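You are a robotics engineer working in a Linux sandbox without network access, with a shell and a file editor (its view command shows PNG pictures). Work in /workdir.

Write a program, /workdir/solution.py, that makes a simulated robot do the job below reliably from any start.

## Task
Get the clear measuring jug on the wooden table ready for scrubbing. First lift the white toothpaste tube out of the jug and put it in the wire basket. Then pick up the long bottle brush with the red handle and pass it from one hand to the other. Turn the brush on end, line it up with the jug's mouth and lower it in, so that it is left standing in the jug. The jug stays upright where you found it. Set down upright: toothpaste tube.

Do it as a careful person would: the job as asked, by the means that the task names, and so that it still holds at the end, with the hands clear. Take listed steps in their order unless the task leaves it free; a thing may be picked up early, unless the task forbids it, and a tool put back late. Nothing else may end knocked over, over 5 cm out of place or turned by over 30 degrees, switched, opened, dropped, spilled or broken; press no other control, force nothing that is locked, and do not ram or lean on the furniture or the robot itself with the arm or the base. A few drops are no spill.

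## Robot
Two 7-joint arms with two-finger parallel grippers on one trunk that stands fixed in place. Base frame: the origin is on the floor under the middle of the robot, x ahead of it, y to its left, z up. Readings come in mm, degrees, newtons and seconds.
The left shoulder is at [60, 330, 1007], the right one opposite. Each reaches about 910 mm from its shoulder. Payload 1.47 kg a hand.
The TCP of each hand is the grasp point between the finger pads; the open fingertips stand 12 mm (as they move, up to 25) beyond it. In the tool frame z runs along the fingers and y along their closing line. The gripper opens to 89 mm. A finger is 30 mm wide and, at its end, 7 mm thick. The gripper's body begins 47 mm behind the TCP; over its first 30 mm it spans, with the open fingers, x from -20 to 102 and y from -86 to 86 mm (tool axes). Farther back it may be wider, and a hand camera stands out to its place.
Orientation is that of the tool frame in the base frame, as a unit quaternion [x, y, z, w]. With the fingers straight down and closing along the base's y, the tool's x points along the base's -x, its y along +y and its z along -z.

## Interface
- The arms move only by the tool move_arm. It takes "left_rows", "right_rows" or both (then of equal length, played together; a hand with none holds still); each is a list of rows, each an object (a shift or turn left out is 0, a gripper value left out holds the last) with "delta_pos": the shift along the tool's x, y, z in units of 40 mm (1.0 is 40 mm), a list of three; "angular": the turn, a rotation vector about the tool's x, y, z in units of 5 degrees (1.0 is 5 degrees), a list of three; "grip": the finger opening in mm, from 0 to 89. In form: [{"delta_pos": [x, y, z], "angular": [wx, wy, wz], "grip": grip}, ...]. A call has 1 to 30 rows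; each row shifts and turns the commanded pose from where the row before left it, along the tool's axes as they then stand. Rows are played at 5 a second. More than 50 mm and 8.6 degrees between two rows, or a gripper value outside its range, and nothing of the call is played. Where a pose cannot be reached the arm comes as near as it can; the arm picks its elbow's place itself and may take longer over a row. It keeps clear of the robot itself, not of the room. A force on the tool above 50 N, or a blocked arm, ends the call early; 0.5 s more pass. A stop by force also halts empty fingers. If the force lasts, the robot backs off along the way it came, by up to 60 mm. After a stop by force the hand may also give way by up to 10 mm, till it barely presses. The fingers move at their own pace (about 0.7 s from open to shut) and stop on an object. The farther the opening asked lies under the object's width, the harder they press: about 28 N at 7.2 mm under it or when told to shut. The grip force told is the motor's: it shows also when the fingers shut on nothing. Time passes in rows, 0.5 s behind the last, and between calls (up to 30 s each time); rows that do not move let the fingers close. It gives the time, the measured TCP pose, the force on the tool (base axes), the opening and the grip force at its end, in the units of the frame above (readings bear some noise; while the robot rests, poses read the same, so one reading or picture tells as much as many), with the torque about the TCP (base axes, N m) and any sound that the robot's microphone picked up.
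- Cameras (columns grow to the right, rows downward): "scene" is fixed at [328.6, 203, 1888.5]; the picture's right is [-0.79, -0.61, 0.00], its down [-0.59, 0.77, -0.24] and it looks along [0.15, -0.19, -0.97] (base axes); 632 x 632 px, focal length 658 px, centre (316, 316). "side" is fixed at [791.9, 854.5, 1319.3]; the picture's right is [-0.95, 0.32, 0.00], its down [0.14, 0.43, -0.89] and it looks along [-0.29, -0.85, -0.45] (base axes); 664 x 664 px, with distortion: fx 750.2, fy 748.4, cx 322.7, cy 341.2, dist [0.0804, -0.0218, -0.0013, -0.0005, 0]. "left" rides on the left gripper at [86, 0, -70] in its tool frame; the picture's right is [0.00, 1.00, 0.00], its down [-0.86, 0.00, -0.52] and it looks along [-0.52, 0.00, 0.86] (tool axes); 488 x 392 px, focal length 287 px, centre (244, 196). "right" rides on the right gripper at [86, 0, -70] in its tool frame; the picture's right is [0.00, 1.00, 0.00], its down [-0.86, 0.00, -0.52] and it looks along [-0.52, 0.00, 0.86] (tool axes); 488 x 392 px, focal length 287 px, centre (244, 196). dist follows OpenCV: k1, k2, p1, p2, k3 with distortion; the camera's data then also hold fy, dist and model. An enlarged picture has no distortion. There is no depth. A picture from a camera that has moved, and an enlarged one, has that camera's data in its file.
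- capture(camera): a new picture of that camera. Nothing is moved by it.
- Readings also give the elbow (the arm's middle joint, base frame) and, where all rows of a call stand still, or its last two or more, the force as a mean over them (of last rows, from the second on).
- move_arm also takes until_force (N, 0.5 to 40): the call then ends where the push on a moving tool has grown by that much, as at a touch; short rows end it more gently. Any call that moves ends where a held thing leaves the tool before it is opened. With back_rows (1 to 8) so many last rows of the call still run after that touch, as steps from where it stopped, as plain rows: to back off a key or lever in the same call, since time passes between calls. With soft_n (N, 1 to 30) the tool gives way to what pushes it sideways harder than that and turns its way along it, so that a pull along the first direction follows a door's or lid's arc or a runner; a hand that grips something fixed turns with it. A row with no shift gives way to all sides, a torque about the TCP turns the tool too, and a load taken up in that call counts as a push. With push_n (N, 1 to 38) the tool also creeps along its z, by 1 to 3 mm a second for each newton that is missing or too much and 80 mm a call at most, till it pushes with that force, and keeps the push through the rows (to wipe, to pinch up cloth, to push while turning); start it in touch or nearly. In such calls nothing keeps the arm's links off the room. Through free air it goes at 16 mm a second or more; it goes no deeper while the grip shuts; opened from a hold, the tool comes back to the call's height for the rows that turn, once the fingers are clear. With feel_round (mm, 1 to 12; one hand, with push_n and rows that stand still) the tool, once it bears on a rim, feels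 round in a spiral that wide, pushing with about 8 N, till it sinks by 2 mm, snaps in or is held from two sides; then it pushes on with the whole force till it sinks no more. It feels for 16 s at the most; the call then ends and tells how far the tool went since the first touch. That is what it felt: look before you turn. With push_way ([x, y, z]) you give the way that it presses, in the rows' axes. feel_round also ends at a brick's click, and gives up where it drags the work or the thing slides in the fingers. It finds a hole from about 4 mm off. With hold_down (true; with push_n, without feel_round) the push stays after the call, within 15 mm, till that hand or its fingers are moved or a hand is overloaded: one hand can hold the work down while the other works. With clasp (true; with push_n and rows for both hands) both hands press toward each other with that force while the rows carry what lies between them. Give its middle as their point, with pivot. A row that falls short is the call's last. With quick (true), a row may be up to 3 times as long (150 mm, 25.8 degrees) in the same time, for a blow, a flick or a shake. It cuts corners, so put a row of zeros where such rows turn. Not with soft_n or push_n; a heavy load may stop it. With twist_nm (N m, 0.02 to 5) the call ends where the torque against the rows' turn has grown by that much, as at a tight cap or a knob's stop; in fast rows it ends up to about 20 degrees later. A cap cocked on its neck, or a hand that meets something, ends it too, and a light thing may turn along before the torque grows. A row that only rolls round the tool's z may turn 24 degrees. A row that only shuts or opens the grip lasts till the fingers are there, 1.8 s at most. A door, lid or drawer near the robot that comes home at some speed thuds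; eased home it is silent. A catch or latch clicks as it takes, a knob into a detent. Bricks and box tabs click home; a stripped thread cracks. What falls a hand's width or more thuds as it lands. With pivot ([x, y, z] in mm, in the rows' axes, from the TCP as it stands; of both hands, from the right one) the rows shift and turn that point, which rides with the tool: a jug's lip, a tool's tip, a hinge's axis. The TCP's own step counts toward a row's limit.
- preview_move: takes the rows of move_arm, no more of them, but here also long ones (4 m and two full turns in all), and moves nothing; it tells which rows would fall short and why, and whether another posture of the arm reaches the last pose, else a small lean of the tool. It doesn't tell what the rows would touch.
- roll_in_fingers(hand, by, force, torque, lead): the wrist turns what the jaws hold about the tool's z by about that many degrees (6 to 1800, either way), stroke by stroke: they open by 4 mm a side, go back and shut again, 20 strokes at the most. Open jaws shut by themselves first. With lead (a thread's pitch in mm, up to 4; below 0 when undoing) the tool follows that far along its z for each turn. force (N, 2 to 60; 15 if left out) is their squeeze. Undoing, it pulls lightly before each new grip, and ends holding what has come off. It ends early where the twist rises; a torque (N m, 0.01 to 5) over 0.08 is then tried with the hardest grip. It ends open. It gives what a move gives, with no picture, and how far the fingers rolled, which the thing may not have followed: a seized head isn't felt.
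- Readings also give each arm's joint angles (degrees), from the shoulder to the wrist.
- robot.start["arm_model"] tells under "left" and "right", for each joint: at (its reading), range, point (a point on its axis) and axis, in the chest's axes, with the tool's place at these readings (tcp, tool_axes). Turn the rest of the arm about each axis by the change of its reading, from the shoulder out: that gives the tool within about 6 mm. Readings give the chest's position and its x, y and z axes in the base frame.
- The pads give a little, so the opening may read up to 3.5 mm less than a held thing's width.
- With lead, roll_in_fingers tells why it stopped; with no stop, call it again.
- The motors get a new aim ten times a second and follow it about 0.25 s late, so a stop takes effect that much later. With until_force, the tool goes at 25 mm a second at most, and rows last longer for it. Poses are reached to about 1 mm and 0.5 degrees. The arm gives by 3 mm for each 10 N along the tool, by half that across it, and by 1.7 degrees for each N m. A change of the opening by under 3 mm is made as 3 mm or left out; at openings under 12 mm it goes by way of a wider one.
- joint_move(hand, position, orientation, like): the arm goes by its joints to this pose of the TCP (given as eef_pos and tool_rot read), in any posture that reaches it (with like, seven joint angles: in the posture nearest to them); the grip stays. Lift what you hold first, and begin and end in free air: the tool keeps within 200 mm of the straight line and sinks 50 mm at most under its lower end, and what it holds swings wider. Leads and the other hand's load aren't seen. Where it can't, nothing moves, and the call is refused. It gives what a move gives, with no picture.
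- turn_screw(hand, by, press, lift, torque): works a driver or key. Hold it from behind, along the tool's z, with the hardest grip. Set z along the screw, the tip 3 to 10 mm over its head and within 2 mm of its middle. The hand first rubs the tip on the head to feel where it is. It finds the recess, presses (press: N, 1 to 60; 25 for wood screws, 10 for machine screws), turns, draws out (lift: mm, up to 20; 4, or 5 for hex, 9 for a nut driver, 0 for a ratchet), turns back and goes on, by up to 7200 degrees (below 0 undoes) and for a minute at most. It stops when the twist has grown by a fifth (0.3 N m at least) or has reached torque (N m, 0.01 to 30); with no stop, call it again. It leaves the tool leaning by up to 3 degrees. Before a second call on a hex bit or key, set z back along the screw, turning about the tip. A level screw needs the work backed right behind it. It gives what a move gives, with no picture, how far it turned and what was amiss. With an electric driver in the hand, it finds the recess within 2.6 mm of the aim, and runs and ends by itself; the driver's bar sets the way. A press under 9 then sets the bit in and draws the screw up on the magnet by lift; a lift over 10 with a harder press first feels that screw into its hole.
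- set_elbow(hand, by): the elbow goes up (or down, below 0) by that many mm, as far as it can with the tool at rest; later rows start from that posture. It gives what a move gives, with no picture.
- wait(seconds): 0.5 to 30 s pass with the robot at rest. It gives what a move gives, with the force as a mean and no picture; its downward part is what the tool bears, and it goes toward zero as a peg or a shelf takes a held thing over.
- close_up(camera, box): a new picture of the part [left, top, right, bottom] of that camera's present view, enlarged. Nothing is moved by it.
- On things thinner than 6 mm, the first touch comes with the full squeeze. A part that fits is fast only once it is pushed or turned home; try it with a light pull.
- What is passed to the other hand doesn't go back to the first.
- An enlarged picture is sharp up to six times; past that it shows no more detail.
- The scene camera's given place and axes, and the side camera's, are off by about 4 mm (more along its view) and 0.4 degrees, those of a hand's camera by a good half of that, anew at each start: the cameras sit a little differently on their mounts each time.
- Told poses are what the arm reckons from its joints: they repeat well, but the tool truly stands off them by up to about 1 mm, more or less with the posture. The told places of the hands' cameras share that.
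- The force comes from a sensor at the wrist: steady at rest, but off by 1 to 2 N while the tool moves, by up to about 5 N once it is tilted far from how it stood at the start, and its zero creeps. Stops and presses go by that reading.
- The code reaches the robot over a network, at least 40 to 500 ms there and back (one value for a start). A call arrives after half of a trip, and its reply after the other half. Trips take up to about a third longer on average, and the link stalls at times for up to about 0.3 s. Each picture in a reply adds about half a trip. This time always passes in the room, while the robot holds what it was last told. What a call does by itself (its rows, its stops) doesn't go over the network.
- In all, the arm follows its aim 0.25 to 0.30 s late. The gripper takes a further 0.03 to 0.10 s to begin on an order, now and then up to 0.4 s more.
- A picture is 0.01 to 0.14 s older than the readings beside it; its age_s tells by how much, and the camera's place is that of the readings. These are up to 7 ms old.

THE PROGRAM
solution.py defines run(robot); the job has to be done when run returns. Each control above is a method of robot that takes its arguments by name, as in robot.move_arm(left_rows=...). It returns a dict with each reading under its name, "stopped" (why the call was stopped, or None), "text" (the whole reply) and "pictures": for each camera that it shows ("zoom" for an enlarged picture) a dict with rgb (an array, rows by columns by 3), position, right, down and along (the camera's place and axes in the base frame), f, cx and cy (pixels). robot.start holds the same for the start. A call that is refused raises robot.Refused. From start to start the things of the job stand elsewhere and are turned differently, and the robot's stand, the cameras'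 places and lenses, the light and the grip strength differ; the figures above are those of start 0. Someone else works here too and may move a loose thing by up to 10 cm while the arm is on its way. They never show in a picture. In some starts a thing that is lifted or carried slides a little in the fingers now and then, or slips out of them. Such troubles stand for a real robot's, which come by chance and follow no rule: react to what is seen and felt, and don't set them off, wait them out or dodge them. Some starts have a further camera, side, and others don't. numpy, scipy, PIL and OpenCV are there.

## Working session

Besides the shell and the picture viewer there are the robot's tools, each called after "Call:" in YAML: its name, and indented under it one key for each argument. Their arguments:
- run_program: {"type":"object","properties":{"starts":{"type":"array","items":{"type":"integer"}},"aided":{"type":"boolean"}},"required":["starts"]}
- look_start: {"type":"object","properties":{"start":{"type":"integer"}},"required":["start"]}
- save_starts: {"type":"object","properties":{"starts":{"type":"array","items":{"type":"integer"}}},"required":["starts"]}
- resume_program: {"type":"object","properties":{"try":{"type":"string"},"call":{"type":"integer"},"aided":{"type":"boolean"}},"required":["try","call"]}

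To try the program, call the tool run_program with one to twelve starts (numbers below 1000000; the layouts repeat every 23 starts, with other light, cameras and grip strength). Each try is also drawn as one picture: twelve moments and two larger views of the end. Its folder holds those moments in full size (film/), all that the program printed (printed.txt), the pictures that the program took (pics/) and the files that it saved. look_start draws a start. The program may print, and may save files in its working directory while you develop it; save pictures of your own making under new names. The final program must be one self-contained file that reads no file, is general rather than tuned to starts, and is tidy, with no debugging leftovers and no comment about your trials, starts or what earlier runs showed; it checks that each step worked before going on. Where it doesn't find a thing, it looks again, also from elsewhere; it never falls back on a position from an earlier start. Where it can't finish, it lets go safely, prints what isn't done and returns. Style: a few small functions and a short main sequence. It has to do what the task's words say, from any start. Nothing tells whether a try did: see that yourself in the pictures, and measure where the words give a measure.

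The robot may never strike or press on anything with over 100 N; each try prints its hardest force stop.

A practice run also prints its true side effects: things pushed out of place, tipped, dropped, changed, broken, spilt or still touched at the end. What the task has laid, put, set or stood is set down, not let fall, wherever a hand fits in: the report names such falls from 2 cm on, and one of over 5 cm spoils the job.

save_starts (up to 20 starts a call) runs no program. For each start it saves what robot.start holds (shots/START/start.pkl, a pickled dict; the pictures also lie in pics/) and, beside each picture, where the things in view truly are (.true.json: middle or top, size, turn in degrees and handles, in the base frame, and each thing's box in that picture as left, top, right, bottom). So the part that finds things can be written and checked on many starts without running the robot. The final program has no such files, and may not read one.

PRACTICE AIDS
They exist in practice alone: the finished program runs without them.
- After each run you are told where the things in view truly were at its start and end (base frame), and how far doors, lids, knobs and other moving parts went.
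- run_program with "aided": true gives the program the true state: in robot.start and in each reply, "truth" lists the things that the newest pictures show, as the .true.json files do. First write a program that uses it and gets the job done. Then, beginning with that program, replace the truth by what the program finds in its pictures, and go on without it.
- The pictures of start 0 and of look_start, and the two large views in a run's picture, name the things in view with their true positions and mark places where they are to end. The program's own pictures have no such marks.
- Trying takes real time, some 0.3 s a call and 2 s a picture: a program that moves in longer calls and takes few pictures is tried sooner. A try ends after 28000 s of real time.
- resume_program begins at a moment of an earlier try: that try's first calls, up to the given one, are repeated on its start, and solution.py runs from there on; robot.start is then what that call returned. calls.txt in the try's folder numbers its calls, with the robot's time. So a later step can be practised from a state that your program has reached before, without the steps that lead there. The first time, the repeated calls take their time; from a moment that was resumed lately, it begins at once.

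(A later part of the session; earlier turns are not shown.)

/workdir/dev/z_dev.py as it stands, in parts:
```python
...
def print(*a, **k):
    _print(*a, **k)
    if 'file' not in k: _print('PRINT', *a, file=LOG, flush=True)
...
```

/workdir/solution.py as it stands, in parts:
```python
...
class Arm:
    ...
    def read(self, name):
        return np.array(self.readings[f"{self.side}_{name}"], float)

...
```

View /workdir/runs/057_start287/film.png

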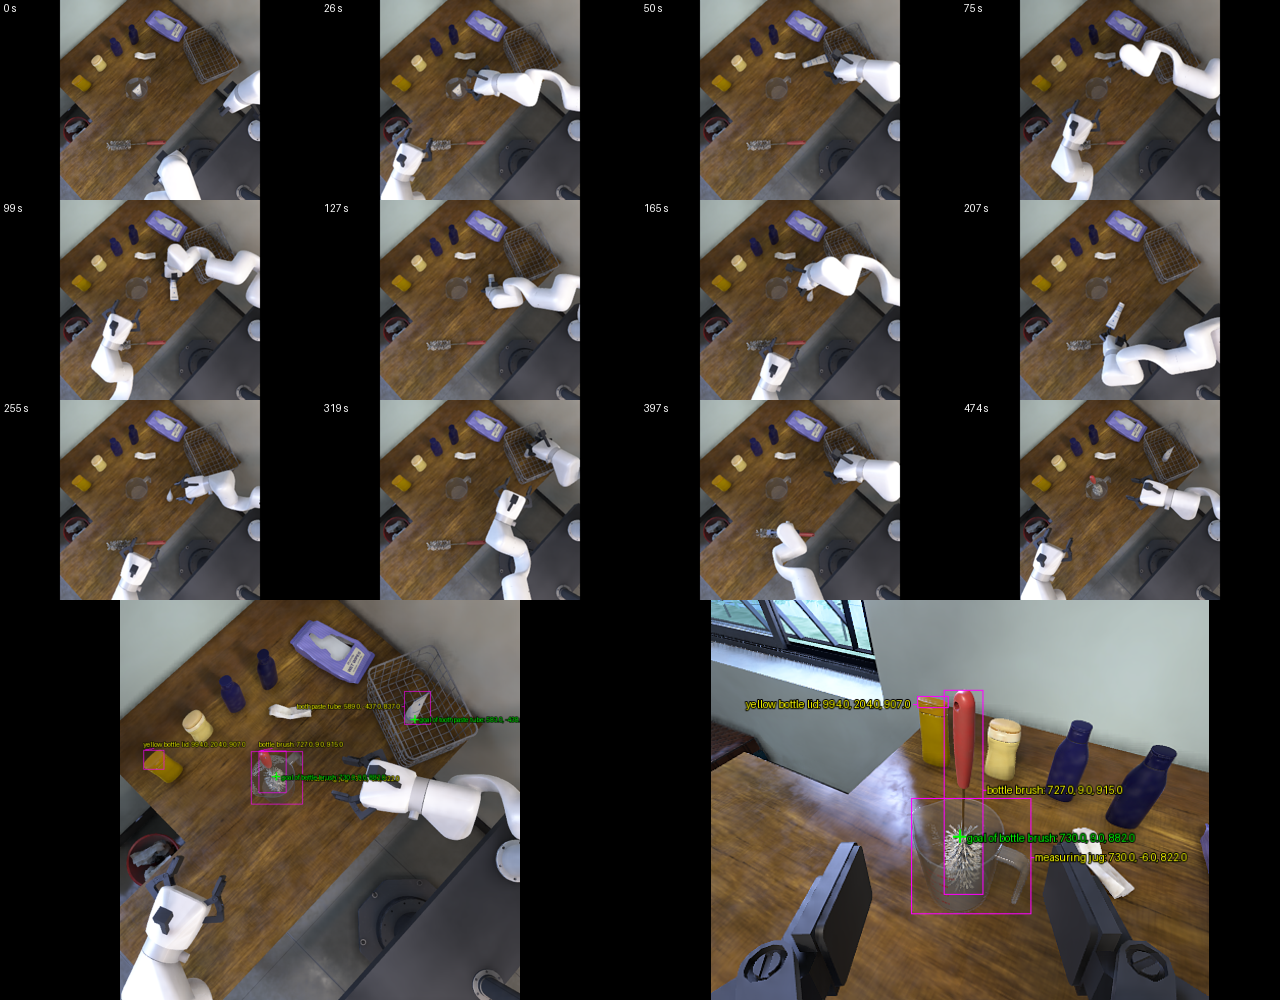

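View /workdir/runs/057_start286/film.png

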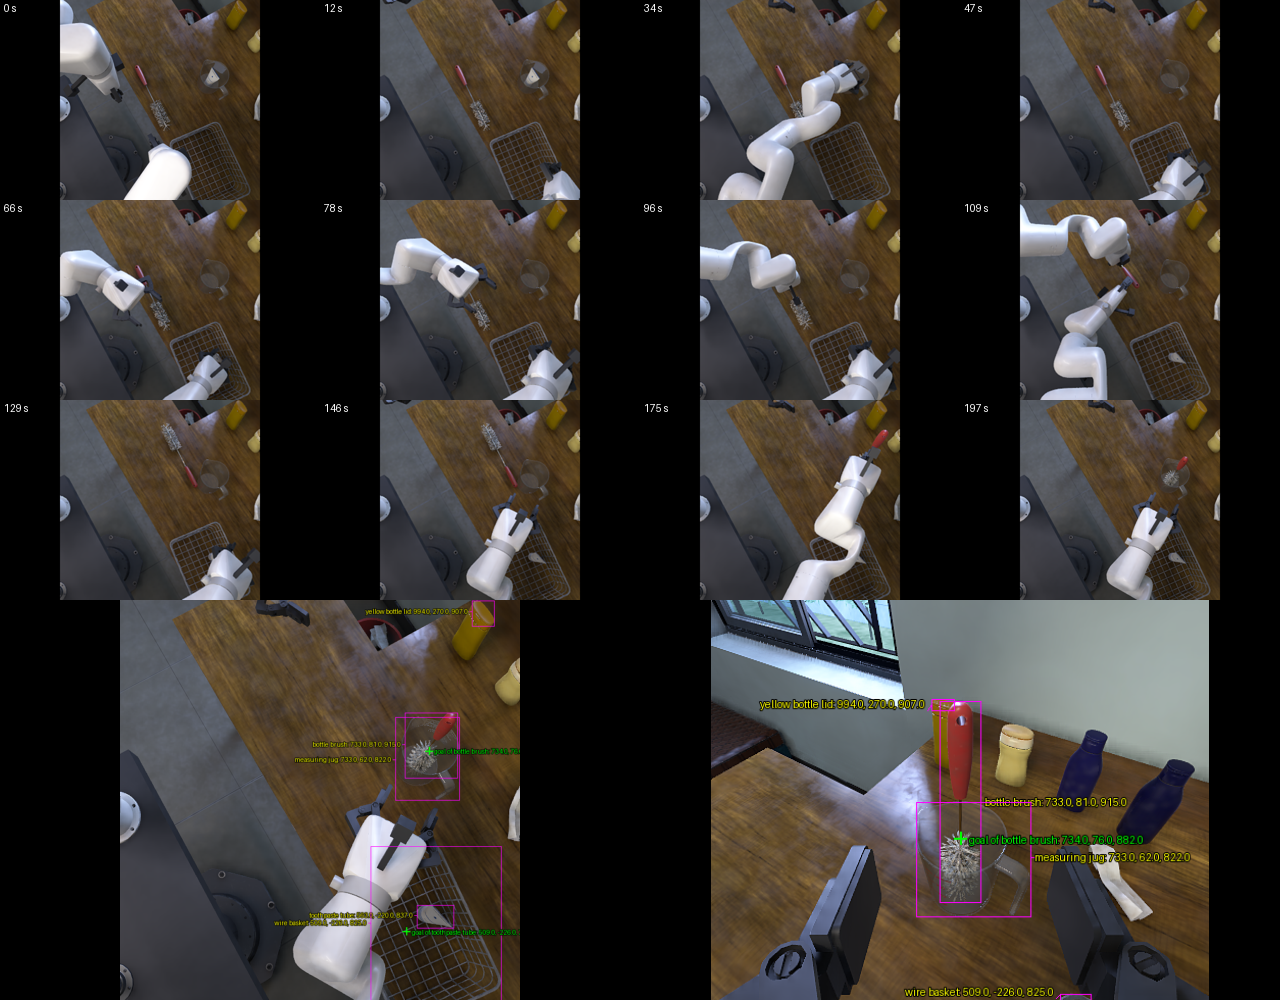

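```bash
cd /workdir; cmp solution.py old/solution_057.py && echo same; ls runs/057_start286 runs/057_start286/film; tail -40 runs/057_start286/calls.txt | cut -c1-160; python3 - <<'E'
import ast
s=open('solution.py').read(); t=ast.parse(s)
names=[n.id for n in ast.walk(t) if isinstance(n,ast.Name) and isinstance(n.ctx,ast.Load)]+[n.attr for n in ast.walk(t) if isinstance(n,ast.Attribute)]
print('unused:',[n.name for n in ast.walk(t) if isinstance(n,(ast.FunctionDef,ast.ClassDef)) and n.name not in names])
print('unused imports:',[a.asname or a.name for n in ast.walk(t) if isinstance(n,(ast.Import,ast.ImportFrom)) for a in n.names if (a.asname or a.name) not in names])
E
```

```text
same
runs/057_start286:
calls.txt
film
film.png
pics
printed.txt
solution.py

runs/057_start286/film:
00_0s.png
01_12s.png
02_34s.png
03_47s.png
04_66s.png
05_78s.png
06_96s.png
07_109s.png
08_129s.png
09_146s.png
10_175s.png
11_197s.png
87 135.7 s joint_move
88 136.9 s move_arm
89 137.8 s move_arm
90 141.2 s joint_move
91 141.2 s capture
92 141.3 s capture
93 143.8 s close_up
94 146.3 s joint_move
95 150.0 s joint_move
96 150.0 s capture
97 151.8 s close_up
98 155.5 s joint_move
99 156.7 s move_arm
100 156.7 s capture
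101 157.0 s close_up
102 159.4 s move_arm
103 159.5 s capture
104 162.5 s move_arm
105 163.6 s move_arm
106 166.5 s move_arm
107 168.6 s joint_move
108 171.2 s joint_move
109 173.1 s move_arm
110 175.2 s joint_move
111 175.2 s capture
112 175.5 s close_up
113 175.7 s capture
114 175.9 s close_up
115 177.1 s wait
116 183.8 s move_arm
117 188.3 s move_arm
118 189.3 s wait
119 190.5 s move_arm
120 191.9 s move_arm
121 193.4 s joint_move
122 194.4 s move_arm
123 194.4 s capture
124 194.5 s capture
125 196.8 s close_up
126 196.8 s close_up
unused: ['run', '__init__', '__init__']
unused imports: []
```

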